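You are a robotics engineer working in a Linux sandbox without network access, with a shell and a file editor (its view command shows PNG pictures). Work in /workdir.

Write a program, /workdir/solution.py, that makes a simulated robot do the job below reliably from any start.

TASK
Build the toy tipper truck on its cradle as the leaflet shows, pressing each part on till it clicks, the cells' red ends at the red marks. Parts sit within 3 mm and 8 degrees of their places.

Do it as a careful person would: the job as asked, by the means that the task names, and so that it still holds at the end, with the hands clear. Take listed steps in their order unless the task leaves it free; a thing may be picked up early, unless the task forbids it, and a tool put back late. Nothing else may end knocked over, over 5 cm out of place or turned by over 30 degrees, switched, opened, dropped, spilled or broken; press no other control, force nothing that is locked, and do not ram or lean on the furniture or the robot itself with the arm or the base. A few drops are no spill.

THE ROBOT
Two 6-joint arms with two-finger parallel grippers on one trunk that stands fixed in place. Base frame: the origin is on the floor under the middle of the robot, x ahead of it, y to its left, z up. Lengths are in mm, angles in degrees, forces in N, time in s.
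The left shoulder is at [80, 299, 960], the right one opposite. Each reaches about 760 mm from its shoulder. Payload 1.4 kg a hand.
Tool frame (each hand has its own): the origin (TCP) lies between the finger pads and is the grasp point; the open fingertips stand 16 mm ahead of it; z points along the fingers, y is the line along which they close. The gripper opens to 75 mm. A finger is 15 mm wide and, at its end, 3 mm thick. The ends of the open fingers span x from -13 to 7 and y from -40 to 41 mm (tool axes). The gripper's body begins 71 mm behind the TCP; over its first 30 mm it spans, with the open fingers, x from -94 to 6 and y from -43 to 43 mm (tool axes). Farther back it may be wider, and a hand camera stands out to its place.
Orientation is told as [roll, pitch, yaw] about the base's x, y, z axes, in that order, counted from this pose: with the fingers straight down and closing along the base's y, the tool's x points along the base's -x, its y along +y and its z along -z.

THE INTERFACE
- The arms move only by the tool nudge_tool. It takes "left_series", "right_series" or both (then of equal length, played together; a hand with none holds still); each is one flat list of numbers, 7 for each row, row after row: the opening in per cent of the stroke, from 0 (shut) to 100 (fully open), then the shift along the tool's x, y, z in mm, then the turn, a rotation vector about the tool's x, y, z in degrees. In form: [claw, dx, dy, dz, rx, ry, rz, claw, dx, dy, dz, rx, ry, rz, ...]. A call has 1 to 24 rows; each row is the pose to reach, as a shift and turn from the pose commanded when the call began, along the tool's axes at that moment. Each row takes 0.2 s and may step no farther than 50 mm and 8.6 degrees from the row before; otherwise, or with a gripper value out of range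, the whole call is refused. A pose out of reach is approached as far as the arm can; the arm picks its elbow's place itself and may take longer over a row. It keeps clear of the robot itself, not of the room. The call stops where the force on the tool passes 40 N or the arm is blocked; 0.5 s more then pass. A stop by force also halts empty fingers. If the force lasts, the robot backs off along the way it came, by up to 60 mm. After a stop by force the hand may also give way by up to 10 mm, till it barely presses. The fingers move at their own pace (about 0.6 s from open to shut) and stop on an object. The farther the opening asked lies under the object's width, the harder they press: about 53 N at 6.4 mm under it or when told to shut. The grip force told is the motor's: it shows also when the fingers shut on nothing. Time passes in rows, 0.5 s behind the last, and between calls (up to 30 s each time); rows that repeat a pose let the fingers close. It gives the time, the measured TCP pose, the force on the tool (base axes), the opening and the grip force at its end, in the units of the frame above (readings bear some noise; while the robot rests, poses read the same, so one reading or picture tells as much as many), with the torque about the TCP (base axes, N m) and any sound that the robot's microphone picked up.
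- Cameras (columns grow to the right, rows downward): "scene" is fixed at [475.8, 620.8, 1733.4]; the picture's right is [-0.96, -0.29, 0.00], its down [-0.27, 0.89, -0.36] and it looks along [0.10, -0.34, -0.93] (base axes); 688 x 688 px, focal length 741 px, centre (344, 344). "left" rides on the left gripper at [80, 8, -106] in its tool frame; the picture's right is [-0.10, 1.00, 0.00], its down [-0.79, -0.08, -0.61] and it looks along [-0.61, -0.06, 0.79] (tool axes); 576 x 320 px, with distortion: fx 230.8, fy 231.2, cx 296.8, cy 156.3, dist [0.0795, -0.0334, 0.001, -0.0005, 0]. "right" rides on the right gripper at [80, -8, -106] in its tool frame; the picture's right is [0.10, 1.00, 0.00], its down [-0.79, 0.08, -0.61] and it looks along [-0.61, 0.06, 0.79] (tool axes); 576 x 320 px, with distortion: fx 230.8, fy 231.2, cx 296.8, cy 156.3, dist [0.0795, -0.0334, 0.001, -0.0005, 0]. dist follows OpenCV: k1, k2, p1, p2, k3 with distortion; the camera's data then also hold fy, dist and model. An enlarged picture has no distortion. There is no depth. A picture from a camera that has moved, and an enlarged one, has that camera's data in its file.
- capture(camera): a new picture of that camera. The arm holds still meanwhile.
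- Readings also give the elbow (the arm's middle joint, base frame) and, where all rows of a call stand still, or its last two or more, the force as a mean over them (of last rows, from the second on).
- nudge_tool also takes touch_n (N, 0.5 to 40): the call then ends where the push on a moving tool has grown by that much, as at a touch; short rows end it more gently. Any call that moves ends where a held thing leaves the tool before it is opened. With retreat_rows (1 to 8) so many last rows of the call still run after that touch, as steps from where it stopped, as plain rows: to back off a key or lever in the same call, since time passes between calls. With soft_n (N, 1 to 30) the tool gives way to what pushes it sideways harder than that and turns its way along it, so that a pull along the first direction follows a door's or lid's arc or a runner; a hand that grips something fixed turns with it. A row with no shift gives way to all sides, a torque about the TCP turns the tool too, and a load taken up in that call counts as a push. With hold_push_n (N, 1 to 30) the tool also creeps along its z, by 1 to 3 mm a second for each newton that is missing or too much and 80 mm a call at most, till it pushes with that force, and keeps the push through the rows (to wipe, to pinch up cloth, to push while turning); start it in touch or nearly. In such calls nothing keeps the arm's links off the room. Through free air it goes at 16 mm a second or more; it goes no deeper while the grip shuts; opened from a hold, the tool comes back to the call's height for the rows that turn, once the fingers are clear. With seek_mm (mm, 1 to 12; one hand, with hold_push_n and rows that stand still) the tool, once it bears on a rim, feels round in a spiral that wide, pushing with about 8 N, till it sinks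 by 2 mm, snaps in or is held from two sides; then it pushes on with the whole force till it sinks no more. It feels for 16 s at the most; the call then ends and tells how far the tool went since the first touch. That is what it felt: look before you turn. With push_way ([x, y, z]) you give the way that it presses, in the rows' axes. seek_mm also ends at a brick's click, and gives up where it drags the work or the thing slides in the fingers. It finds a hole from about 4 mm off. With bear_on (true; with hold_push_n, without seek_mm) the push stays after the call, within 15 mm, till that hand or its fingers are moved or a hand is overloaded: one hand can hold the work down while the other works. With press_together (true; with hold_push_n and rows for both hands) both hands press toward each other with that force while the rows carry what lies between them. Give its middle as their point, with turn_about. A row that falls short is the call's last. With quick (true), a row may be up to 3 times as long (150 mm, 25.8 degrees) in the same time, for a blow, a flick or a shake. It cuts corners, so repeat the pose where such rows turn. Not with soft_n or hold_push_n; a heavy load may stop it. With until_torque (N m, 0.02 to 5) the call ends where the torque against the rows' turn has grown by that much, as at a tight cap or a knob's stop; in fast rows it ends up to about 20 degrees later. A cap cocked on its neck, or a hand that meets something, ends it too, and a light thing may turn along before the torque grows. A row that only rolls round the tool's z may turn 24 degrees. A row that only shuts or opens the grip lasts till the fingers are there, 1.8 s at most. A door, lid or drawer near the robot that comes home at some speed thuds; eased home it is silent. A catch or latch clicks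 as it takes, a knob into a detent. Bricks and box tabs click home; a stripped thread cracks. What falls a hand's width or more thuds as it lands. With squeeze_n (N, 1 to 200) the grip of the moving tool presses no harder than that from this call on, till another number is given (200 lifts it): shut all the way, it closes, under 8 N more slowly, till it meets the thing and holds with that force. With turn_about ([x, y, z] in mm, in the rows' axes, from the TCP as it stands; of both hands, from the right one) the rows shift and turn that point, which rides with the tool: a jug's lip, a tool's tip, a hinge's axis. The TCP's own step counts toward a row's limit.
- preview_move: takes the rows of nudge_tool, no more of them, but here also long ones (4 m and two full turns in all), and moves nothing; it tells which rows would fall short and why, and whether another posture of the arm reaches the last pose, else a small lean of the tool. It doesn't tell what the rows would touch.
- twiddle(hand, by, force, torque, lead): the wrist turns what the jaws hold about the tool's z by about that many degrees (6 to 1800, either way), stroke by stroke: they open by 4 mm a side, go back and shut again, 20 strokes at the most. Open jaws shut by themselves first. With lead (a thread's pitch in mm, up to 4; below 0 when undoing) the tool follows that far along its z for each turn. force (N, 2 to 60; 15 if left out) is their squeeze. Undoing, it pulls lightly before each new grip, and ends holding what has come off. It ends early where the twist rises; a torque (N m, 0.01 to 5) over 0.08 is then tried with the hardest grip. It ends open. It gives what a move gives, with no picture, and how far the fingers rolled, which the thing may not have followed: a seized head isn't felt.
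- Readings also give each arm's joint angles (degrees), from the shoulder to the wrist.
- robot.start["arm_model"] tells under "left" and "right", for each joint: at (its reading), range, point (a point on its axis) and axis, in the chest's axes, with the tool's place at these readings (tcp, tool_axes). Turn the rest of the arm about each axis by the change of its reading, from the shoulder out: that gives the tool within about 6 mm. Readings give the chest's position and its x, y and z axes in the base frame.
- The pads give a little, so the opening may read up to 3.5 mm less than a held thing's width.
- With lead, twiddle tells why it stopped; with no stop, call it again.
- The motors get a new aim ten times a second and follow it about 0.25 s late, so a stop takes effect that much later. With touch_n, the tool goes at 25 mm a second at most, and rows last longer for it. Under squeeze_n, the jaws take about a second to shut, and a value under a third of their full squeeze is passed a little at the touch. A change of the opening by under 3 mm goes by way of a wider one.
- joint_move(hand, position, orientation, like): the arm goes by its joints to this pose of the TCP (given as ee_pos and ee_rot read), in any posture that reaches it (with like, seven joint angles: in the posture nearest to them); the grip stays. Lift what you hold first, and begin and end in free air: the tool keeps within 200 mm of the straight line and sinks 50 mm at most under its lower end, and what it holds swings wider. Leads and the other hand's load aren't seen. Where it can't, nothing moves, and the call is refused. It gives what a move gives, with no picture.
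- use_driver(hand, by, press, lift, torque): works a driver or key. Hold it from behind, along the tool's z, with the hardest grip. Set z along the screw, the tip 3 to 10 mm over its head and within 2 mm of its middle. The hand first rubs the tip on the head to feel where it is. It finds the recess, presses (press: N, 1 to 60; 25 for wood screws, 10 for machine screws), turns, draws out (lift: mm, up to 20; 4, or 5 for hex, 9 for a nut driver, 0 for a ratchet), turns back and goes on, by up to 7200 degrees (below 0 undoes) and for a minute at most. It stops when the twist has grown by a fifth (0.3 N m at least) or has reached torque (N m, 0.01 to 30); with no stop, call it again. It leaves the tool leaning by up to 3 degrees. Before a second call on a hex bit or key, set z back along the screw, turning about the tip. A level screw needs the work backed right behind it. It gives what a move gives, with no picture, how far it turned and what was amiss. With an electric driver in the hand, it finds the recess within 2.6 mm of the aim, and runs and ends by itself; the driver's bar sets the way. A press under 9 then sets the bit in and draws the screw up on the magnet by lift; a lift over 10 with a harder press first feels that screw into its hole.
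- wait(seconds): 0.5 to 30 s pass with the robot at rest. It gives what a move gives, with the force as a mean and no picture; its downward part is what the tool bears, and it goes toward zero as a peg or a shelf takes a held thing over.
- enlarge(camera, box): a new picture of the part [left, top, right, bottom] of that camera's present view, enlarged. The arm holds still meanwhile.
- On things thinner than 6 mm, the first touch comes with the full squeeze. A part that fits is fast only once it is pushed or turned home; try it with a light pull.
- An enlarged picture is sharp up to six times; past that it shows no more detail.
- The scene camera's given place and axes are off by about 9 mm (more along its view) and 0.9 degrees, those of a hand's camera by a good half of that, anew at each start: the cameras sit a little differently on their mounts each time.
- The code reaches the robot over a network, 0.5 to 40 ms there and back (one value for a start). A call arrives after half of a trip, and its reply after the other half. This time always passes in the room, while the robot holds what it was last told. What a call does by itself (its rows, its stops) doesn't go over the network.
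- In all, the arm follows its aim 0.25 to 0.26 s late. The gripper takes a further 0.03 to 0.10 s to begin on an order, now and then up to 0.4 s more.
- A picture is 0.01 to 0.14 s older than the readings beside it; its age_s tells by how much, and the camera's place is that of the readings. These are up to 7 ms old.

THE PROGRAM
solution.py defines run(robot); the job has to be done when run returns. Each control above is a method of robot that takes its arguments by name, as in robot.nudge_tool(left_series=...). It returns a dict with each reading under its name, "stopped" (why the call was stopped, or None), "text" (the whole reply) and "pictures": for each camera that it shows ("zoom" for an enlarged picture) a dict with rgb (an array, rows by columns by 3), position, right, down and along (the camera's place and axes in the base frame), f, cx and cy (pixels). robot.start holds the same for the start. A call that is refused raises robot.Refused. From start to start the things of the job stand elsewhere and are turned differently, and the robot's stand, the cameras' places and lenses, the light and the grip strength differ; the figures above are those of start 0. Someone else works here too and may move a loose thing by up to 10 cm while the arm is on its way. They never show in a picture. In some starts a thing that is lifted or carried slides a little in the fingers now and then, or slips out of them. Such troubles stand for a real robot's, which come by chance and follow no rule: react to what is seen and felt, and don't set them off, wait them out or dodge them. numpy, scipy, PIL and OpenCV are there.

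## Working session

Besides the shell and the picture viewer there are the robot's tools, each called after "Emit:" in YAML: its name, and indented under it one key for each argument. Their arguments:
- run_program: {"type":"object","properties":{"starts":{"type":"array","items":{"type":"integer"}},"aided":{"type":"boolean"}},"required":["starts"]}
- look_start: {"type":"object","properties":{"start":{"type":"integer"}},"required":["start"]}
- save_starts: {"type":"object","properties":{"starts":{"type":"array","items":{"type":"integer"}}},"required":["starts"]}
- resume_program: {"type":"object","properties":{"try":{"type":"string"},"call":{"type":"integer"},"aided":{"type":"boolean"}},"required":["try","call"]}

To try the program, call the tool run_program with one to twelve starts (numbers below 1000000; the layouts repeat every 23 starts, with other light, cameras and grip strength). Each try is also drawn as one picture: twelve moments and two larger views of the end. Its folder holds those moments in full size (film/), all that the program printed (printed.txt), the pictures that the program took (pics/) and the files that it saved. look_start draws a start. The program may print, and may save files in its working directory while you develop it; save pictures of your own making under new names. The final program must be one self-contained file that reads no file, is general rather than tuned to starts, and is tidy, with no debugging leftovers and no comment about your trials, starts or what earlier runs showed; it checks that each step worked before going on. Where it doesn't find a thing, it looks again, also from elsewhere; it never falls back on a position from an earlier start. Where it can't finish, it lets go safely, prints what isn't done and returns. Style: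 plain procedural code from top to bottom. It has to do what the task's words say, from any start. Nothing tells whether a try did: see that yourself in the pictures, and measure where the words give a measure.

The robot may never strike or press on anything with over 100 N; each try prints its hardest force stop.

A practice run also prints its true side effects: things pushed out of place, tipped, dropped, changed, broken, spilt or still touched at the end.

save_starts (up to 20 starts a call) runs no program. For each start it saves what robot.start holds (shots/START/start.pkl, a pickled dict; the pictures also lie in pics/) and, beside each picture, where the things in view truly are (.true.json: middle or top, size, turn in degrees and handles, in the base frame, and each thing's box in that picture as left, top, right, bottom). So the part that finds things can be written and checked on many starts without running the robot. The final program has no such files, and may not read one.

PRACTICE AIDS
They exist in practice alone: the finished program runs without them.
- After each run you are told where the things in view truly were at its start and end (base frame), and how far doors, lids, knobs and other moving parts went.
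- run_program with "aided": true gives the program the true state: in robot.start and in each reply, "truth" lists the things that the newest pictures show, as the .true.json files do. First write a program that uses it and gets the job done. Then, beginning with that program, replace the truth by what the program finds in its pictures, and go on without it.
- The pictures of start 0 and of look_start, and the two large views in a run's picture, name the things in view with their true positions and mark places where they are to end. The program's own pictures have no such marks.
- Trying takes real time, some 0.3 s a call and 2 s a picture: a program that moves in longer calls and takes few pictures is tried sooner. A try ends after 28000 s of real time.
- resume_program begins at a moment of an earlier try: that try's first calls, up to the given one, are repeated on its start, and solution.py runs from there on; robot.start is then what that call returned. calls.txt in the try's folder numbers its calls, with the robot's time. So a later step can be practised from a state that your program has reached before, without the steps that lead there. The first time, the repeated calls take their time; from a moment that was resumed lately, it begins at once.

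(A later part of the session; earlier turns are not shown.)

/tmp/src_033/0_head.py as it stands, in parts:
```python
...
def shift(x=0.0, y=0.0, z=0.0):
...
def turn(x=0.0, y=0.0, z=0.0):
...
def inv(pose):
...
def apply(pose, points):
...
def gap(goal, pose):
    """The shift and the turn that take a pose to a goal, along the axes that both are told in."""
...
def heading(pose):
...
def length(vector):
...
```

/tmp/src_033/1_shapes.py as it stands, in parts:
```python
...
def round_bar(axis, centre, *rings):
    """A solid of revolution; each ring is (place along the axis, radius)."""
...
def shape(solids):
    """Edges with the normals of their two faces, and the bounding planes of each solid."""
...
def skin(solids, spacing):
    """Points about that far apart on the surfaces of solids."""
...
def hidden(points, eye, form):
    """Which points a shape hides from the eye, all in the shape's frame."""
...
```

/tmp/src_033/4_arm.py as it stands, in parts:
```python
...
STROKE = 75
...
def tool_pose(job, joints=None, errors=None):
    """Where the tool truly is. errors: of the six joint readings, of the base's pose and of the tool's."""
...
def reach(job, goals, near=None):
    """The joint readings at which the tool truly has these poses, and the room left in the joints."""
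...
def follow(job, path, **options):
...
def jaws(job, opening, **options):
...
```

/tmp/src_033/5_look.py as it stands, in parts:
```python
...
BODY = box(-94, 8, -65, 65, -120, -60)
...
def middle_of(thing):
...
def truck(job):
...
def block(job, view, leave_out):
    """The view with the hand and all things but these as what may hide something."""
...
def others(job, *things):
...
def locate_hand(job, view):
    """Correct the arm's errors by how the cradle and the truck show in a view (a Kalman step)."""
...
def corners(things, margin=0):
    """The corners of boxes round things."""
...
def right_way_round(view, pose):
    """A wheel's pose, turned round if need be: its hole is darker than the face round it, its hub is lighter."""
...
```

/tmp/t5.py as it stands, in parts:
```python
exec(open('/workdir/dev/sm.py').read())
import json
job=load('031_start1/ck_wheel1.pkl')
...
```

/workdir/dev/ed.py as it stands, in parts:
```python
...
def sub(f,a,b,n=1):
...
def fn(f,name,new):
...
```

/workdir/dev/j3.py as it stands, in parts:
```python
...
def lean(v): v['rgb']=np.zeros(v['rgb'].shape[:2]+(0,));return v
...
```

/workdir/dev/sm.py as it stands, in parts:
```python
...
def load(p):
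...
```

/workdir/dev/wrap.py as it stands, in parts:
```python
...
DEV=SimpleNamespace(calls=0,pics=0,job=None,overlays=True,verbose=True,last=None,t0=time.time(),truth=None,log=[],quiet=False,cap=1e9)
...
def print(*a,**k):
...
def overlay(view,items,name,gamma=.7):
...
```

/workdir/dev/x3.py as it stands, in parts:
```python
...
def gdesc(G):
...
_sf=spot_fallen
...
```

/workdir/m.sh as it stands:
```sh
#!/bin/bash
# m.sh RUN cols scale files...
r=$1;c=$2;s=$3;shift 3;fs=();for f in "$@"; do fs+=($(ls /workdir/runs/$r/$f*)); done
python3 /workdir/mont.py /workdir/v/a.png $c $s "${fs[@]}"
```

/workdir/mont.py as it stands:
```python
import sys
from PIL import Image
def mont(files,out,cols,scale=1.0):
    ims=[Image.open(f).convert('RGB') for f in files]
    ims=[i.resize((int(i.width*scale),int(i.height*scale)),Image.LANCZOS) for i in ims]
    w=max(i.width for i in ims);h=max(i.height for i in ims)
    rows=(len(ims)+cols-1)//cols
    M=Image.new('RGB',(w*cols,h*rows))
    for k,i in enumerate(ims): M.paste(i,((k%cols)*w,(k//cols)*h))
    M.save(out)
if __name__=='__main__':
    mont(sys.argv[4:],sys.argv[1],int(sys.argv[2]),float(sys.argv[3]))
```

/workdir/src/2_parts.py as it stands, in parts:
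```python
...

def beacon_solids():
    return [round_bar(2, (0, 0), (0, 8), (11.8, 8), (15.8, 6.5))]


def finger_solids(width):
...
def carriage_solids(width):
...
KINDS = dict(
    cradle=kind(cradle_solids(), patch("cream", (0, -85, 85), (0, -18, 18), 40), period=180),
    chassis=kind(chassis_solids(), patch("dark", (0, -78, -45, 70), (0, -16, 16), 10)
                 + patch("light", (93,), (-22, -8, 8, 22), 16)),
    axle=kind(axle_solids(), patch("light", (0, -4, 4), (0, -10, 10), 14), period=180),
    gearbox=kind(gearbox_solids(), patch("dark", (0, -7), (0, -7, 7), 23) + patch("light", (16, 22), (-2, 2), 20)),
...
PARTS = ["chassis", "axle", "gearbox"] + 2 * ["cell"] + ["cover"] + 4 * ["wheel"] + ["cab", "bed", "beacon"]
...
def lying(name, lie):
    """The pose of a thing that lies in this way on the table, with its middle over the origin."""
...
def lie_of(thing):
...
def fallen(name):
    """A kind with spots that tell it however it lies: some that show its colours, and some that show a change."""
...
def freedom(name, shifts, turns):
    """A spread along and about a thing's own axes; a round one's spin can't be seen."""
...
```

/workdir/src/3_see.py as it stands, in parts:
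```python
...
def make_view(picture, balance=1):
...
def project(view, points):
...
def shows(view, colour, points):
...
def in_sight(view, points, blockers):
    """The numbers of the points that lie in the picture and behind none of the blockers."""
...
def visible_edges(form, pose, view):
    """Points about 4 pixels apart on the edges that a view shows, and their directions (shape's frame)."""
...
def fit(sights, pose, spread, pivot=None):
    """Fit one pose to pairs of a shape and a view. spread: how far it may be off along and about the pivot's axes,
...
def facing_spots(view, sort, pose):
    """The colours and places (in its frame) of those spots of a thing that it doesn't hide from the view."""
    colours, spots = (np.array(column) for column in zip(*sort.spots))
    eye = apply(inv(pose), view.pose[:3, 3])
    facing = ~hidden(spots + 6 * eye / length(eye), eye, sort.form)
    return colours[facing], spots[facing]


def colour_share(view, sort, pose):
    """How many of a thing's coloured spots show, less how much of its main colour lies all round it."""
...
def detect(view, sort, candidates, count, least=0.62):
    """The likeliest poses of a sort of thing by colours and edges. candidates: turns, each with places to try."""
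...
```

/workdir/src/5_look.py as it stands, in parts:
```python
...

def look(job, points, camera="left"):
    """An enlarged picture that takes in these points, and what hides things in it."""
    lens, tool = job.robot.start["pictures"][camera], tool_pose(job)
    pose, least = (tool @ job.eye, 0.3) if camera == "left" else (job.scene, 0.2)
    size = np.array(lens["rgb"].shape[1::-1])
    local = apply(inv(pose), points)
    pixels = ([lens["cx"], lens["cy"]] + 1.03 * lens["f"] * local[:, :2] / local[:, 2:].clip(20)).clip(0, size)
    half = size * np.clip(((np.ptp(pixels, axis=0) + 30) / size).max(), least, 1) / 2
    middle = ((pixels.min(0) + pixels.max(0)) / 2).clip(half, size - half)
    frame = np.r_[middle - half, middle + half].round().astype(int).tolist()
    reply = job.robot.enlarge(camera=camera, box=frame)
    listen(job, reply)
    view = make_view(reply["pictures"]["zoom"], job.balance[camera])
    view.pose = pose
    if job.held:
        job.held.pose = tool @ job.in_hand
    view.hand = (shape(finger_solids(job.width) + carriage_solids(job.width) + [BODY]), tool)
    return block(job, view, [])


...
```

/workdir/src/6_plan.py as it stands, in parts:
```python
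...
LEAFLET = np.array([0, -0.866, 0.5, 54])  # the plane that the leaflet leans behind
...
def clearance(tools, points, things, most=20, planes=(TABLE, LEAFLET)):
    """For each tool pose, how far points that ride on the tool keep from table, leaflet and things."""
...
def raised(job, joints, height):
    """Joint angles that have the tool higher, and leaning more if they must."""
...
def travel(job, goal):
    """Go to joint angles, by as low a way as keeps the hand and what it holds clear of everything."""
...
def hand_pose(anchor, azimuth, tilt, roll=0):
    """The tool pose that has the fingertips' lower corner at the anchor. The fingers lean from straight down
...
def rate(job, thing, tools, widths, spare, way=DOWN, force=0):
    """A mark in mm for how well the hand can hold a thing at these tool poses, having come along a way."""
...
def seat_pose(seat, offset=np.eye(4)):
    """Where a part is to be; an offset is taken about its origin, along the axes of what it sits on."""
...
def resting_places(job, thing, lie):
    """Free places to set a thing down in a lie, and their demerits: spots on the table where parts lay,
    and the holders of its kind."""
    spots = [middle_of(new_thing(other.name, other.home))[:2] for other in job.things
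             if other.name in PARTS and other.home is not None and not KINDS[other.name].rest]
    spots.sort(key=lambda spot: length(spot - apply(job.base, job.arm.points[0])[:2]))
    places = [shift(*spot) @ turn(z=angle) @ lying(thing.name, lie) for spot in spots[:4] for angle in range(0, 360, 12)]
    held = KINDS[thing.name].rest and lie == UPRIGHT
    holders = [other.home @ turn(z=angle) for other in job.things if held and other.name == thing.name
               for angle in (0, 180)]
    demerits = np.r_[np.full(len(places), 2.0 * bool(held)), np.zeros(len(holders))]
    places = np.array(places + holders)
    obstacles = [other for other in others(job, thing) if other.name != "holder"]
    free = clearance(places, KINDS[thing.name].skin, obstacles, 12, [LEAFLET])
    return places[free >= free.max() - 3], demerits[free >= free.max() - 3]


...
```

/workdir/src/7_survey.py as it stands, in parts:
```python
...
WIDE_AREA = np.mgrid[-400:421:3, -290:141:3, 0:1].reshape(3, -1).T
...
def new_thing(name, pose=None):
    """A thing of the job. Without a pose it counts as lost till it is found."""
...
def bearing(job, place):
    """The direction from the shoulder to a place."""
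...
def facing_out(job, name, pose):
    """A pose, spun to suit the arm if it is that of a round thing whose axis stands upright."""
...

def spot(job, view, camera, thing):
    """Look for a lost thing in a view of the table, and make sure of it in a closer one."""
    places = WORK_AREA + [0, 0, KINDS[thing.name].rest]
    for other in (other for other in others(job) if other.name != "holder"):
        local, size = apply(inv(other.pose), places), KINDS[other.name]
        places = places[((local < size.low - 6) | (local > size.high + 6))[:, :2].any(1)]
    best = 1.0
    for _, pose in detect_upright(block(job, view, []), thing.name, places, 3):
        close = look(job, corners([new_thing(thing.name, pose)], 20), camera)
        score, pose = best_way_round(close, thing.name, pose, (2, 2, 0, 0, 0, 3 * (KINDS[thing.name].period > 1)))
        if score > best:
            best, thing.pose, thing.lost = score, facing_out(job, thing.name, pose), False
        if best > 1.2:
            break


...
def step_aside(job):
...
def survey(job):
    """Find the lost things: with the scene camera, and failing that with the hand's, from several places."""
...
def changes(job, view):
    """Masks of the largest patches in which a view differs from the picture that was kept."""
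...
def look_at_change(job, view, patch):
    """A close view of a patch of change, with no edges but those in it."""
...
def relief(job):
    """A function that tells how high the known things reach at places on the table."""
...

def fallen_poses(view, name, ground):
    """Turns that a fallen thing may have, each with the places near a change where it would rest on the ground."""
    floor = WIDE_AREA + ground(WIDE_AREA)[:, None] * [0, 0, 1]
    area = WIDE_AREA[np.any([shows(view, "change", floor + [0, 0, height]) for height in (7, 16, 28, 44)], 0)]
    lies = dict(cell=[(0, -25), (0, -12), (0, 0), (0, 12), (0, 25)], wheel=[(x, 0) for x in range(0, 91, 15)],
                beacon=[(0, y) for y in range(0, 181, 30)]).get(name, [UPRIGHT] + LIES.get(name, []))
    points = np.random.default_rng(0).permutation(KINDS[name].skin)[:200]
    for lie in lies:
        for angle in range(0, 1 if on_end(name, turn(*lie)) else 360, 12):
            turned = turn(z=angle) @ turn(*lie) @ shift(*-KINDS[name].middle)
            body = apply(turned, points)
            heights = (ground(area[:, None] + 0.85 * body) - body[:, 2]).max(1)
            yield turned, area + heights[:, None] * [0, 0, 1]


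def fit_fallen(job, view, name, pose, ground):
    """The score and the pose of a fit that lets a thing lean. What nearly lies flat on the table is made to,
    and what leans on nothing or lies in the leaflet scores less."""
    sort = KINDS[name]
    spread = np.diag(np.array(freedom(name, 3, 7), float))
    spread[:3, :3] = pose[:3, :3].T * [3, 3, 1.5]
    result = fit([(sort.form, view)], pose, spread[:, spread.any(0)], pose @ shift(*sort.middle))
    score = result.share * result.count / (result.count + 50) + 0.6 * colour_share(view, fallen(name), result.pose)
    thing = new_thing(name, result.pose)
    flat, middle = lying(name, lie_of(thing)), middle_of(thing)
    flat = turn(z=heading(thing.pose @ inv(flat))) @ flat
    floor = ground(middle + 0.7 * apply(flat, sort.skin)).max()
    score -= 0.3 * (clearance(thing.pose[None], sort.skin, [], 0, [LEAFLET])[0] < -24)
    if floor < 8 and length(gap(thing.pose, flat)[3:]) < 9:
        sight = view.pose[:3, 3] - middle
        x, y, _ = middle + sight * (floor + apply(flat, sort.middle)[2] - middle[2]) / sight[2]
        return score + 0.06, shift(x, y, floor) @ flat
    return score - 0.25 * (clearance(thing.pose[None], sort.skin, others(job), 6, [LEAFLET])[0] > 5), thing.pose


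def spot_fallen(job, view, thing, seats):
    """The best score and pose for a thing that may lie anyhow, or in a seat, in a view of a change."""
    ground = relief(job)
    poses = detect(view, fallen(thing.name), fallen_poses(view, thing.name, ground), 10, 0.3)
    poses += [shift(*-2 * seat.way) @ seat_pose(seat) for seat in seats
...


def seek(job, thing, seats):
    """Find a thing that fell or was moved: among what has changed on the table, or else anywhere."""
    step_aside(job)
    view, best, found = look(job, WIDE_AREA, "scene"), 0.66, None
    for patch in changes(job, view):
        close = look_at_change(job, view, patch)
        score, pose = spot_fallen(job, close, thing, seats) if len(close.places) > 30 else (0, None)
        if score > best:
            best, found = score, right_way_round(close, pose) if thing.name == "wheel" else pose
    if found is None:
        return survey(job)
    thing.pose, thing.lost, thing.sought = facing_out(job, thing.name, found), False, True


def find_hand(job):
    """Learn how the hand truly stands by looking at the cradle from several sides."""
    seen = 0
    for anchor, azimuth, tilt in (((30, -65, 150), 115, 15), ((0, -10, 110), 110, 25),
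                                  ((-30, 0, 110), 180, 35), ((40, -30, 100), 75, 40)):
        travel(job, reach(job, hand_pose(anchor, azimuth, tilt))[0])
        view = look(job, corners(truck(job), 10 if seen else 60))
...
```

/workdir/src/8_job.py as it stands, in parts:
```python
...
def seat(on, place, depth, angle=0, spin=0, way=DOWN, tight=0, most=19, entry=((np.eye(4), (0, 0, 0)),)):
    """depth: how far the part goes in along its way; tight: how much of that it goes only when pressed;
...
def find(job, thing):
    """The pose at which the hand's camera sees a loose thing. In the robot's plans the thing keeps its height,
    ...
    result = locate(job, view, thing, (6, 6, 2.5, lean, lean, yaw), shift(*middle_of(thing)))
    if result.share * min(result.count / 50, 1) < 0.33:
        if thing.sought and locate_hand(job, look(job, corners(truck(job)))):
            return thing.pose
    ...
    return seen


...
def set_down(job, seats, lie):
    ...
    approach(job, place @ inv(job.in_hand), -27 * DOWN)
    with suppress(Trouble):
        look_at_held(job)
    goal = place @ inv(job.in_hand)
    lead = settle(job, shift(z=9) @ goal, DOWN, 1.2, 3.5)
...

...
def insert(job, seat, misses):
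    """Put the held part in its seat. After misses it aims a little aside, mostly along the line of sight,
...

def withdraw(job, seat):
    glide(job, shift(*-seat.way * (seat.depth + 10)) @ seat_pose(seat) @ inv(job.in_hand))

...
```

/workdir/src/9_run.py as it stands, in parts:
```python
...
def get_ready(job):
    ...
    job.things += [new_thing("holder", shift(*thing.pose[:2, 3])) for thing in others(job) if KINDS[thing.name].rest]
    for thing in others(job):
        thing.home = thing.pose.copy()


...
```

```bash
cd /workdir; ./m.sh 034_start25 2 1 o083 o092 o094 sf0412 sf0277 o061; ls runs/034_start25/o09*
```

```text
runs/034_start25/o090.jpg
runs/034_start25/o091.jpg
runs/034_start25/o092.jpg
runs/034_start25/o093.jpg
runs/034_start25/o094.jpg
runs/034_start25/o095.jpg
runs/034_start25/o096.jpg
runs/034_start25/o097.jpg
runs/034_start25/o098.jpg
runs/034_start25/o099.jpgTraceback (most recent call last):
  File "/workdir/mont.py", line 12, in <module>
    mont(sys.argv[4:],sys.argv[1],int(sys.argv[2]),float(sys.argv[3]))
    ~~~~^^^^^^^^^^^^^^^^^^^^^^^^^^^^^^^^^^^^^^^^^^^^^^^^^^^^^^^^^^^^^^
  File "/workdir/mont.py", line 4, in mont
    ims=[Image.open(f).convert('RGB') for f in files]
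         ~~~~~~~~~~^^^
    raise UnidentifiedImageError(msg)
PIL.UnidentifiedImageError: cannot identify image file '/workdir/runs/034_start25/sf0412.pkl'
```

View /workdir/v/a.png

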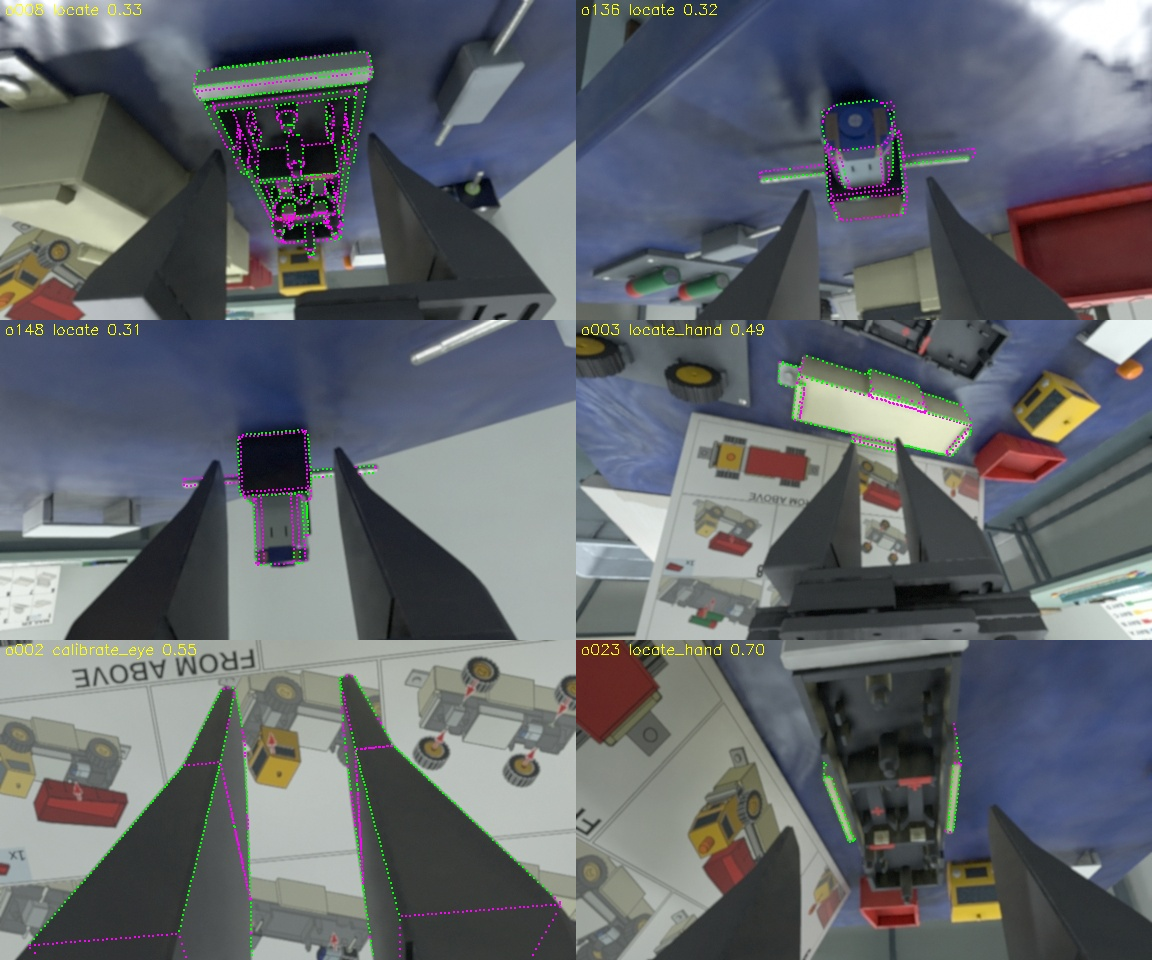

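```bash
cd /workdir; ./m.sh 034_start25 2 1 o083 o092 o094 o061 sf0412.jpg sf0277.jpg
```

```text
(no output)
```

View /workdir/v/a.png

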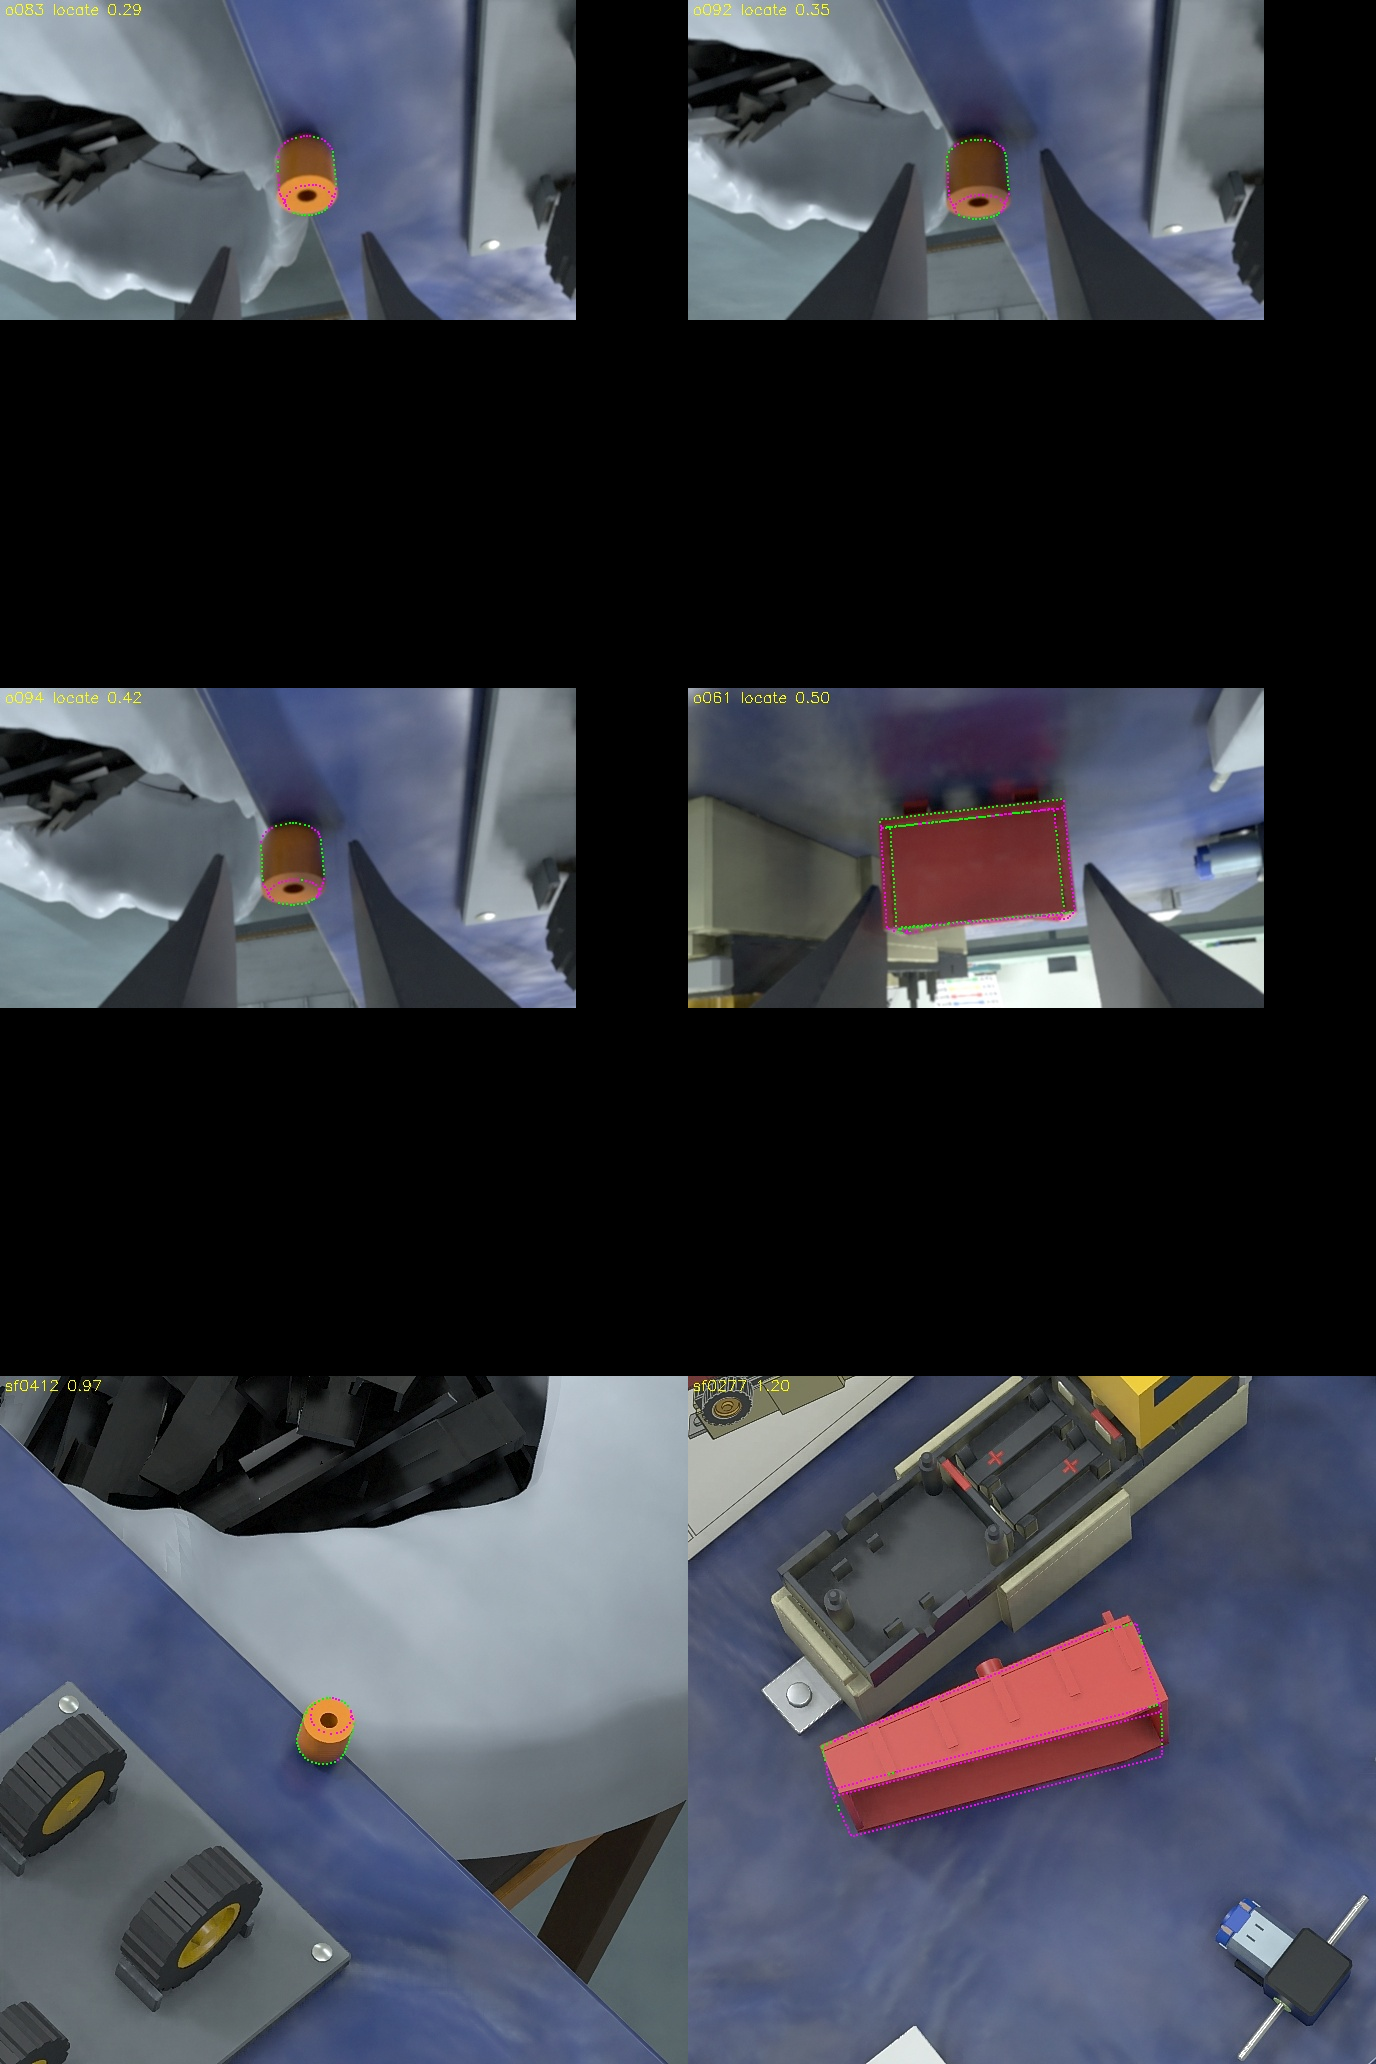

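```bash
cd /workdir; cp -r src /tmp/src_034; cat dev/ed.py; cat > /tmp/e1.py <<'E'
import sys;sys.path.insert(0,'/workdir/dev')
from ed import *
fn('2_parts.py','beacon_solids','''def beacon_solids():
    """The thin disc stands for the hole underneath."""
    return [round_bar(2, (0, 0), (0.1, 8), (11.8, 8), (15.8, 6.5)), round_bar(2, (0, 0), (0, 2.7), (1, 2.7))]
''')
sub('3_see.py','''    facing = ~hidden(spots + 6 * eye / length(eye), eye, sort.form)
''','''    facing = ~hidden(spots + 6 * eye / length(eye), eye, sort.form)
    facing[0] |= not facing.any()
''')
fn('7_survey.py','fit_fallen','''def fit_fallen(job, view, name, pose, ground, spread):
    """The score and the pose of a fit that lets a thing lean. What nearly lies flat on the table is made to,
    and what leans on nothing or lies in the leaflet scores less."""
    sort = KINDS[name]
    axes = np.diag(np.array(freedom(name, 0, 7), float))
    axes[:3, :3] = pose[:3, :3].T * spread
    result = fit([(sort.form, view)], pose, axes[:, axes.any(0)], pose @ shift(*sort.middle))
    score = result.share * result.count / (result.count + 50) + 0.6 * colour_share(view, fallen(name), result.pose)
    thing = new_thing(name, result.pose)
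    flat, middle = lying(name, lie_of(thing)), middle_of(thing)
    flat = turn(z=heading(thing.pose @ inv(flat))) @ flat
    floor = ground(middle + 0.7 * apply(flat, sort.skin)).max()
    height = floor + apply(flat, sort.middle)[2]
    score -= 0.3 * (clearance(thing.pose[None], sort.skin, [], 0, [LEAFLET])[0] < -24)
    if floor < 8 and length(gap(thing.pose, flat)[3:]) < 9 and abs(height - middle[2]) < 10:
        sight = view.pose[:3, 3] - middle
        x, y, _ = middle + sight * (height - middle[2]) / sight[2] * (view.pose is job.scene)
        return score + 0.06, shift(x, y, floor) @ flat
    return score - 0.25 * (clearance(thing.pose[None], sort.skin, others(job), 6, [LEAFLET])[0] > 5), thing.pose
''')
fn('7_survey.py','spot_fallen','''def spot_fallen(job, view, thing, ground, poses):
    """Scored poses, from the best down, for a thing that lies about at one of these in a view of a change."""
    poses = [pose for pose in poses if shows(view, "change", apply(pose, KINDS[thing.name].skin)).mean() > 0.1]
    return sorted((fit_fallen(job, view, thing.name, pose, ground, (3, 3, 1.5)) for pose in poses),
                  key=lambda result: -result[0])


def look_over(job, thing):
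    """Go to where the hand's camera sees the most of a thing, and give its view from there."""
    middle, points = middle_of(thing), apply(thing.pose, KINDS[thing.name].skin)
    ways = np.array(list(product((55, 85, 115), (-40, 0, 40), (-30, 0, 30), (-15, 5, 25, 45))))
    tools = np.array([shift(*middle) @ turn(z=bearing(job, middle) + aside) @ hand_pose((ahead, 0, height), 0, tilt)
                      for height, aside, ahead, tilt in ways])
    marks = rate(job, None, tools, np.full(len(tools), STROKE), 0).clip(max=4) - length(ways - [55, 0, 0, 15]) / 300
    view = make_view(job.robot.start["pictures"]["left"])
    for k in np.flatnonzero(marks > 0):
        view.pose, view.hand = tools[k] @ job.eye, (hand_shape(STROKE), tools[k])
        marks[k] += 3 * len(in_sight(view, points, block(job, view, []).blockers)) / len(points)
    jaws(job, STROKE)
    travel(job, reach(job, tools[marks.argmax()])[0])
    locate_hand(job, look(job, corners(truck(job))))
    view = look(job, corners([thing], 25))
    view.maps["change"] = np.ones(view.rgb.shape[:2], bool)
    return view


def make_sure(job, close, thing, ground, guesses):
    """The best score and pose for a thing by both cameras, once the scene camera has made its guesses."""
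    view = look_over(job, new_thing(thing.name, guesses[0][1]))
    more = detect(view, fallen(thing.name), fallen_poses(close, thing.name, ground), 8, 0.3)
    results = []
    for score, pose in guesses[:8] + spot_fallen(job, close, thing, ground, more)[:6]:
        second, seen = fit_fallen(job, view, thing.name, pose, ground, (4, 4, 4))
        results.append((score + second, seen, view) if second > 0.6 else (score + 0.6, pose, close))
    score, pose, view = max(results, key=lambda result: result[0])
    return score, right_way_round(view, pose) if thing.name == "wheel" else pose
''')
fn('7_survey.py','seek','''def seek(job, thing, seats):
    """Find a thing that fell or was moved: among what has changed on the table, or else anywhere."""
    step_aside(job)
    view, ground, finds = look(job, WIDE_AREA, "scene"), relief(job), []
    likely = [shift(*-2 * seat.way) @ seat_pose(seat) for seat in seats] + [thing.pose] * (thing.home is not None)
    for patch in changes(job, view):
        close = look_at_change(job, view, patch)
        if len(close.places) > 30:
            poses = detect(close, fallen(thing.name), fallen_poses(close, thing.name, ground), 10, 0.3)
            guesses = spot_fallen(job, close, thing, ground, poses + likely)
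            finds += [(close, guesses)] * bool(guesses and guesses[0][0] > 0.55)
    best, found = 1.3, None
    for close, guesses in sorted(finds, key=lambda find: -find[1][0][0]):
        if best < 1.75:
            score, pose = make_sure(job, close, thing, ground, guesses)
            best, found = (score, pose) if score > best else (best, found)
    if found is None:
        return survey(job)
    thing.pose, thing.lost, thing.sought = facing_out(job, thing.name, found), False, True
''')
sub('5_look.py','''    view.hand = (shape(finger_solids(job.width) + carriage_solids(job.width) + [BODY]), tool)
''','''    view.hand = (hand_shape(job.width), tool)
''')
sub('5_look.py','''def look(job, points''','''def hand_shape(width):
    return shape(finger_solids(width) + carriage_solids(width) + [BODY])


def look(job, points''')
sub('8_job.py','''    if result.share * min(result.count / 50, 1) < 0.33:
''','''    if result.share * min(result.count / 50, 1) < (0.25 if thing.name in ("chassis", "gearbox") else 0.33):
''')
sub('8_job.py','''            withdraw(job, seat)
    follow(job, [raised(job, job.joints, height) for height in (15, 30, 45)])''','''            with suppress(Trouble):
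                withdraw(job, seat)
    follow(job, [raised(job, job.joints, height) for height in (15, 30, 45)])''')
E
python3 /tmp/e1.py; cat /tmp/t5.py
```

```text
import re
def sub(f,a,b,n=1):
    f='/workdir/src/'+f;s=open(f).read();assert a in s,(f,a);open(f,'w').write(s.replace(a,b) if n==0 else s.replace(a,b,n))
def fn(f,name,new):
    f='/workdir/src/'+f;s=open(f).read();i=s.index('def '+name+'(');j=re.search(r'\n\n\n|\n*\Z',s[i:]).start()+i
    open(f,'w').write(s[:i]+new.strip('\n')+s[j:])
exec(open('/workdir/dev/sm.py').read())
import json
job=load('031_start1/ck_wheel1.pkl')
def pic(p):
    j=json.load(open(p+'.json'));j['rgb']=cv2.imread(p+'.png')[...,::-1].copy();return j
P=pic('/workdir/runs/031_start1/pics/532_zoom')
class R:
    start=pickle.load(open('/workdir/runs/031_start1/ck_wheel1.pkl','rb'))[1]
    def enlarge(s,camera,box):
        l=s.start['pictures']['scene'];k=688/(box[2]-box[0]);f=l['f']*k;cx,cy=(l['cx']-box[0])*k,(l['cy']-box[1])*k
        sc=f/P['f'];M=np.array([[sc,0,cx-sc*P['cx']+.5*sc-.5],[0,sc,cy-sc*P['cy']+.5*sc-.5]])
        return dict(text='',pictures=dict(zoom=dict(P,rgb=cv2.warpAffine(P['rgb'],M,(688,688),flags=cv2.INTER_CUBIC),f=f,cx=cx,cy=cy)))
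job.robot=R();step_aside=lambda job:None
job.joints=solve(job.arm,ASIDE_OF_TABLE,job.joints)[0]
t=[t for t in job.things if t.name=='wheel' and not t.fitted and t.taken][0];t.pose=t.home;t.lost=False
P1=P;P=pic('/workdir/runs/031_start1/pics/399_zoom');note_table(job,t);P=P1;t.lost=True
_sf=spot_fallen
def spot_fallen(*a):
    t0=time.time();r=_sf(*a);print(r[0],r[1] is not None and r[1][:3,3],time.time()-t0);return r

seek(job,t,seats_for(job,t));print(t.pose,t.lost)
```

```bash
cd /workdir; cat > /tmp/e2.py <<'E'
import sys;sys.path.insert(0,'/workdir/dev')
from ed import *
sub('7_survey.py',' / sight[2] * (view.pose is job.scene)',' / sight[2]')
sub('7_survey.py','[thing.pose] * (thing.home is not None)','[thing.pose] * (thing.pose is not None)')
sub('7_survey.py','''    best = 1.0
    for _, pose''','''    best, found = 1.0, None
    for _, pose''')
sub('7_survey.py','''        if score > best:
            best, thing.pose, thing.lost = score, facing_out(job, thing.name, pose), False
        if best > 1.2:
            break
''','''        best, found = (score, pose) if score > best else (best, found)
        if best > 1.2:
            break
    if found is not None:
        note_pose(job, thing, found)
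''')
sub('7_survey.py','''def spot(job, view''','''def note_pose(job, thing, pose):
    """Take a thing as found. Where it is found first is its home."""
    thing.pose, thing.lost = facing_out(job, thing.name, pose), False
    if thing.home is None:
        thing.home = thing.pose.copy()


def spot(job, view''')
sub('7_survey.py','''    thing.pose, thing.lost, thing.sought = facing_out(job, thing.name, found), False, True
''','''    note_pose(job, thing, found)
    thing.sought = True
''')
sub('9_run.py','''    for thing in others(job):
        thing.home = thing.pose.copy()
''','')
sub('6_plan.py','''    holders = [other.home @ turn(z=angle) for other in job.things if held and other.name == thing.name
               for angle in (0, 180)]''','''    holders = [other.home @ turn(z=angle) for other in known if held and other.name == thing.name for angle in (0, 180)]''')
sub('6_plan.py','''    spots = [middle_of(new_thing(other.name, other.home))[:2] for other in job.things
             if other.name in PARTS and other.home is not None and not KINDS[other.name].rest]
''','''    known = [other for other in job.things if other.name in PARTS and other.home is not None]
    spots = [middle_of(new_thing(other.name, other.home))[:2] for other in known if not KINDS[other.name].rest]
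''')
s=open('/workdir/dev/x3.py').read()
i=s.index('_sf=spot_fallen')
s=s[:i]+'''_sf=spot_fallen
def spot_fallen(job,view,thing,ground,poses):
    t=time.time();DEV.quiet=True;R=_sf(job,view,thing,ground,poses);DEV.quiet=False
    if R:
        print(f' spot_fallen[{DEV.calls}]',[f'{s:.2f} {apply(p,KINDS[thing.name].middle).round()} {p[2,:3]}' for s,p in R[:2]])
        overlay(view,[(KINDS[thing.name].form,R[0][1])],f'sf{DEV.calls:04d} {R[0][0]:.2f}')
    return R
_lo=look_over
def look_over(job,thing):
    DEV.over=_lo(job,thing);print(' look_over',gdesc(tool_pose(job)));return DEV.over
_ms=make_sure
def make_sure(job,close,thing,ground,guesses):
    t=time.time();_ff=fit_fallen
    def ff(job,view,name,pose,ground,spread):
        DEV.quiet=True;r=_ff(job,view,name,pose,ground,spread)
        if spread[2]==4: print(f'  o0 second {r[0]:.2f} {apply(r[1],KINDS[name].middle).round()} {r[1][2,:3]} h {heading(r[1]):.0f}')
        return r
    globals()['fit_fallen']=ff
    try: s,p=_ms(job,close,thing,ground,guesses)
    finally: globals()['fit_fallen']=_ff;DEV.quiet=False
    r=job.robot;job.robot=None;b=job.before;job.before=None
    pickle.dump((job,close,DEV.over,thing,guesses,DEV.truth),open(f'ms{DEV.calls:04d}.pk','wb'));job.robot=r;job.before=b
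    print(f' make_sure[{DEV.calls}] {s:.2f} {apply(p,KINDS[thing.name].middle).round()} up {p[2,:3]} {time.time()-t:.0f}s')
    overlay(DEV.over,[(KINDS[thing.name].form,p)],f'ms{DEV.calls:04d} {s:.2f}')
    return s,p
'''
open('/workdir/dev/x3.py','w').write(s)
E
python3 /tmp/e2.py; cat > /tmp/t6.py <<'E'
exec(open('/workdir/dev/sm.py').read())
import glob
for run,k in (('034_start49','0145'),('034_start51','0358'),('034_start51','0526'),('034_start25','0412'),('034_start25','0277'),('034_start25','0588')):
    job,view,thing,seats,truth=pickle.load(open(f'/workdir/runs/{run}/sf{k}.pkl','rb'))
    start=pickle.load(open(f'/workdir/runs/{run}/ck_ready.pkl','rb'))[1]
    job.robot=SimpleNamespace(start=start)
    t0=time.time();ground=relief(job)
    likely = [shift(*-2 * seat.way) @ seat_pose(seat) for seat in seats] + [thing.pose]
    poses = detect(view, fallen(thing.name), fallen_poses(view, thing.name, ground), 10, 0.3)
    G=spot_fallen(job,view,thing,ground,poses+likely)
    print(run,k,thing.name,time.time()-t0)
    for s,p in G[:8]: print(f'   {s:.2f} {apply(p,KINDS[thing.name].middle).round()} {p[2,:3]} h {heading(p):.0f}')
    class Stop(Exception): pass
    def travel(job,q): print('  look from',gdesc(tool_pose(job,q)),q);raise Stop
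    jaws=lambda *a:None
    t0=time.time()
    try: look_over(job,new_thing(thing.name,G[0][1]))
    except Stop: print(time.time()-t0)
E
python3 /tmp/t6.py
```

```text
034_start49 0145 axle 11.434823274612427
   0.74 [ 47. -13.  70.] [-1.  -0.2  0.1] h -69
   0.74 [58. -5. 59.] [-1.  -0.2  0. ] h -68
   0.74 [ 47. -12.  70.] [ 0.1 -0.2  1. ] h 6
   0.71 [61. -3. 57.] [ 0.1 -0.2  1. ] h 7
   0.71 [ 44. -14.  72.] [-1.   0.1 -0. ] h -57
   0.71 [58. -6. 59.] [-1.   0.1 -0. ] h -62
   0.68 [64. -1. 54.] [-0.1  0.2  1. ] h -174
   0.67 [64. -1. 54.] [ 0.1 -0.2  1. ] h 8
  look from N [ 46.7 -12.5 125.1] az 119 tilt 25 yz -0.00 [17.2 43.4 66.1 44.  91.3 -0.8]
1.5878496170043945
034_start51 0358 wheel 15.104663848876953
   0.76 [55. 37. 49.] [ 0.2 -0.   1. ] h -179
   0.75 [60. 54. 36.] [-0.   0.5  0.9] h -0
   0.74 [56. 37. 49.] [ 0.1 -0.   1. ] h 179
   0.72 [56. 37. 49.] [-0. -0.  1.] h 179
   0.72 [56. 44. 55.] [-0.   0.4  0.9] h -0
   0.71 [48. 50. 22.] [0.  0.2 1. ] h -92
   0.69 [36. 21. 83.] [0.  0.1 1. ] h -92
   0.67 [52. 35. 73.] [-0.   0.4  0.9] h -0
  look from N [ 82.2  24.1 134.2] az 154 tilt 45 yz -0.00 [ 29.2  37.1  81.2  25.8 120.9  35.5]
1.3983895778656006
034_start51 0526 wheel 14.505762100219727
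   0.93 [-77.  51.  22.] [0. 0. 1.] h -90
   0.81 [-65.  40.  49.] [-0. -0.  1.] h 179
   0.78 [-65.  40.  49.] [ 0.1 -0.   1. ] h 180
   0.75 [-78.  59.  22.] [0. 0. 1.] h 90
   0.73 [-50.  51.  22.] [0. 0. 1.] h -89
   0.73 [-65.  44.  42.] [0. 0. 1.] h 1
   0.67 [-65.  40.  49.] [ 0.2 -0.   1. ] h 180
   0.67 [-57.  20.  86.] [-0.   0.1  1. ] h -91
  look from N [-48.4  42.7  77. ] az 164 tilt 45 yz -0.00 [ 17.6  61.4  50.6  31.5 120.5  34.8]
0.5388200283050537
034_start25 0412 beacon 8.540585994720459
   0.93 [359. -15.   8.] [0. 0. 1.] h -0
   0.92 [360. -14.   8.] [-1.  0.  0.] h 119
   0.86 [358. -15.   8.] [-1.  0.  0.] h -149
   0.83 [358. -15.   8.] [-1.  0.  0.] h 33
   0.80 [359. -14.   8.] [-1.  0.  0.] h -44
   0.53 [356. -16.  11.] [-0.5  0.1  0.8] h 48
   0.51 [359. -15.  11.] [-0.5 -0.   0.9] h -144
   0.49 [359. -14.  10.] [-0.5 -0.  -0.9] h -144
  look from N [358.7 -14.5  62.9] az 81 tilt 5 yz 0.00 [52.3 54.5 59.3 60.1 87.7 -2.5]
2.623504400253296
034_start25 0277 bed 16.57639193534851
   1.20 [-66. -66.  29.] [ 0. -1.  0.] h -26
   1.16 [-67. -72.  29.] [0. 1. 0.] h -17
   1.15 [-64. -67.  29.] [0. 1. 0.] h 155
   1.14 [-80. -59.  29.] [ 0. -1.  0.] h -26
   1.08 [-58. -40.  29.] [ 0. -1.  0.] h -17
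   1.03 [-50. -73.  29.] [0. 1. 0.] h 154
   1.00 [-58. -70.  29.] [ 0. -1.  0.] h -27
   0.97 [-94. -50.  61.] [-1.  0.  0.] h 73
  look from N [-46.4 -88.6  84. ] az 131 tilt 25 yz 0.00 [ 2.2 44.  75.2 34.8 87.2 -1.9]
1.6728618144989014
034_start25 0588 gearbox 12.017772674560547
   0.99 [ -33. -195.   12.] [-0.  0. -1.] h -121
   0.90 [ -33. -196.   12.] [0. 0. 1.] h -121
   0.90 [ -33. -196.   12.] [0. 0. 1.] h -121
   0.82 [ -27. -185.   24.] [1. 0. 0.] h 148
   0.79 [ -20. -174.   12.] [-0.  0. -1.] h 59
   0.78 [ -41. -204.   24.] [1. 0. 0.] h -33
   0.75 [ -29. -197.   12.] [0. 0. 1.] h 58
   0.72 [ -15. -191.   12.] [-0.  0. -1.] h -25
  look from N [ -32.9 -194.9   66.6] az 139 tilt 5 yz 0.00 [-6.  46.  74.  54.  87.6 -3.3]
2.9186787605285645
```

```bash
cd /workdir; cat > /tmp/e3.py <<'E'
import sys;sys.path.insert(0,'/workdir/dev')
from ed import *
sub('7_survey.py','''            body = apply(turned, points)
            heights = (ground(area[:, None] + 0.85 * body) - body[:, 2]).max(1)
            yield turned, area + heights[:, None] * [0, 0, 1]
''','''            yield turned, come_to_rest(ground, apply(turned, points), area)


def likely_poses(thing, seats, ground):
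    """Where a lost thing is apt to be: in a seat, or straight under the place where it was last."""
    poses = [shift(*-2 * seat.way) @ seat_pose(seat) for seat in seats]
    if thing.pose is not None:
        middle = middle_of(thing)
        place = come_to_rest(ground, apply(thing.pose, KINDS[thing.name].skin) - middle, middle[None])[0]
        poses.append(shift(*place - middle) @ thing.pose)
    return poses
''')
sub('7_survey.py','''def fallen_poses(view''','''def come_to_rest(ground, body, places):
    """Places for the middle of a body of points, each brought to the height at which it rests on the ground."""
    return np.c_[places[:, :2], (ground(places[:, None] + 0.85 * body) - body[:, 2]).max(1)]


def fallen_poses(view''')
sub('7_survey.py','''    likely = [shift(*-2 * seat.way) @ seat_pose(seat) for seat in seats] + [thing.pose] * (thing.pose is not None)
''','')
sub('7_survey.py','poses + likely)','poses + likely_poses(thing, seats, ground))')
sub('7_survey.py','''def look_over(job, thing):
    """Go to where the hand's camera sees the most of a thing, and give its view from there."""
    middle, points = middle_of(thing), apply(thing.pose, KINDS[thing.name].skin)
''','''def look_over(job, points):
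    """Go to where the hand's camera sees the most of these points, and give its view from there."""
    middle = points.mean(0)
''')
sub('7_survey.py','''    view = look(job, corners([thing], 25))
    view.maps''','''    view = look(job, np.vstack([points + way for way in 20 * np.vstack([np.eye(3), -np.eye(3)])]))
    view.maps''')
sub('7_survey.py','''    view = look_over(job, new_thing(thing.name, guesses[0][1]))
''','''    view = look_over(job, np.vstack([apply(pose, KINDS[thing.name].skin[::5]) for _, pose in guesses[:8]]))
''')
E
python3 /tmp/e3.py; sed -i 's/likely = .*/likely=likely_poses(thing,seats,ground)/; s/look_over(job,new_thing(thing.name,G\[0\]\[1\]))/look_over(job,np.vstack([apply(pose, KINDS[thing.name].skin[::5]) for _, pose in G[:8]]))/' /tmp/t6.py; cat >> /tmp/t6.py <<'E'
    if thing.name=='beacon':
        p=G[0][1]@shift(z=15.8)@turn(y=180);s,p=fit_fallen(job,view,'beacon',p,ground,(3,3,1.5));print('flip',s,p[:3,3])
        im=cv2.resize(view.rgb,None,fx=4,fy=4,interpolation=cv2.INTER_CUBIC)
        e,a=visible_edges(KINDS['beacon'].form,p,view);px=project(view,apply(p,e))
        for q in px: cv2.circle(im,tuple((q*4).astype(int)),1,(0,255,0),-1)
        for q in view.places: cv2.circle(im,tuple((q*4).astype(int)),0,(0,0,255),-1)
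        c=(px.mean(0)*4).astype(int);cv2.imwrite('v/a.png',cv2.resize(im[c[1]-200:c[1]+200,c[0]-200:c[0]+200,::-1],None,fx=2,fy=2))
E
python3 /tmp/t6.py
```

```text
034_start49 0145 axle 11.191583395004272
   0.74 [ 47. -13.  70.] [-1.  -0.2  0.1] h -69
   0.74 [58. -5. 59.] [-1.  -0.2  0. ] h -68
   0.74 [ 47. -12.  70.] [ 0.1 -0.2  1. ] h 6
   0.71 [61. -3. 57.] [ 0.1 -0.2  1. ] h 7
   0.71 [ 44. -14.  72.] [-1.   0.1 -0. ] h -57
   0.71 [58. -6. 59.] [-1.   0.1 -0. ] h -62
   0.68 [64. -1. 54.] [-0.1  0.2  1. ] h -174
   0.67 [64. -1. 54.] [ 0.1 -0.2  1. ] h 8
  look from N [ 55.4  -5.6 116.8] az 118 tilt 25 yz -0.00 [18.4 44.2 66.5 42.8 91.3 -0.8]
1.7512853145599365
034_start51 0358 wheel 15.305571794509888
   0.85 [61. 51. 22.] [0. 0. 1.] h 179
   0.76 [55. 37. 49.] [ 0.2 -0.   1. ] h -179
   0.75 [60. 54. 36.] [-0.   0.5  0.9] h -0
   0.74 [56. 37. 49.] [ 0.1 -0.   1. ] h 179
   0.72 [56. 37. 49.] [-0. -0.  1.] h 179
   0.72 [56. 44. 55.] [-0.   0.4  0.9] h -0
   0.71 [48. 50. 22.] [0.  0.2 1. ] h -92
   0.69 [36. 21. 83.] [0.  0.1 1. ] h -92
  look from N [ 80.3  28.5 129.4] az 154 tilt 45 yz -0.00 [ 29.1  38.5  80.   25.6 120.9  35.4]
1.5413105487823486
034_start51 0526 wheel 16.293315649032593
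   0.93 [-77.  51.  22.] [0. 0. 1.] h -90
   0.84 [-63.  54.  22.] [0. 0. 1.] h -179
   0.81 [-65.  40.  49.] [-0. -0.  1.] h 179
   0.78 [-65.  40.  49.] [ 0.1 -0.   1. ] h 180
   0.75 [-78.  59.  22.] [0. 0. 1.] h 90
   0.73 [-50.  51.  22.] [0. 0. 1.] h -89
   0.73 [-65.  44.  42.] [0. 0. 1.] h 1
   0.67 [-65.  40.  49.] [ 0.2 -0.   1. ] h 180
  look from N [-37.3  38.9  88.2] az 164 tilt 45 yz -0.00 [ 18.3  57.6  55.2  30.6 120.6  34.9]
0.8831737041473389
034_start25 0412 beacon 9.583621740341187
   0.93 [359. -15.   8.] [0. 0. 1.] h -0
   0.92 [360. -14.   8.] [-1.  0.  0.] h 119
   0.86 [358. -15.   8.] [-1.  0.  0.] h -149
   0.83 [358. -15.   8.] [-1.  0.  0.] h 33
   0.80 [359. -14.   8.] [-1.  0.  0.] h -44
   0.53 [356. -16.  11.] [-0.5  0.1  0.8] h 48
   0.51 [359. -15.  11.] [-0.5 -0.   0.9] h -144
   0.49 [359. -14.  10.] [-0.5 -0.  -0.9] h -144
  look from N [358.4 -14.6  63.5] az 81 tilt 5 yz 0.00 [52.3 54.4 59.3 60.2 87.7 -2.5]
3.3605382442474365
flip 1.1805394874810116 [357.1 -15.4  15.8]
034_start25 0277 bed 20.359816789627075
   1.20 [-66. -66.  29.] [ 0. -1.  0.] h -26
   1.16 [-67. -72.  29.] [0. 1. 0.] h -17
   1.15 [-64. -67.  29.] [0. 1. 0.] h 155
   1.14 [-80. -59.  29.] [ 0. -1.  0.] h -26
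   1.08 [-58. -40.  29.] [ 0. -1.  0.] h -17
   1.03 [-50. -73.  29.] [0. 1. 0.] h 154
   1.00 [-58. -70.  29.] [ 0. -1.  0.] h -27
   0.97 [-94. -50.  61.] [-1.  0.  0.] h 73
  look from N [-66.6 -98.9  87.4] az 91 tilt 25 yz 0.00 [ -2.6  50.4  62.1  48.8  70.  -43.8]
2.564415454864502
034_start25 0588 gearbox 17.257991313934326
   0.99 [ -33. -195.   12.] [-0.  0. -1.] h -121
   0.90 [ -33. -196.   12.] [0. 0. 1.] h -121
   0.90 [ -33. -196.   12.] [0. 0. 1.] h -121
   0.82 [ -27. -185.   24.] [1. 0. 0.] h 148
   0.79 [ -20. -174.   12.] [-0.  0. -1.] h 59
   0.78 [ -41. -204.   24.] [1. 0. 0.] h -33
   0.75 [ -29. -197.   12.] [0. 0. 1.] h 58
   0.72 [ -15. -191.   12.] [-0.  0. -1.] h -25
  look from N [ -29.2 -191.4   68.8] az 139 tilt 5 yz 0.00 [-5.3 45.7 74.1 54.2 87.6 -3.3]
4.423455476760864
```

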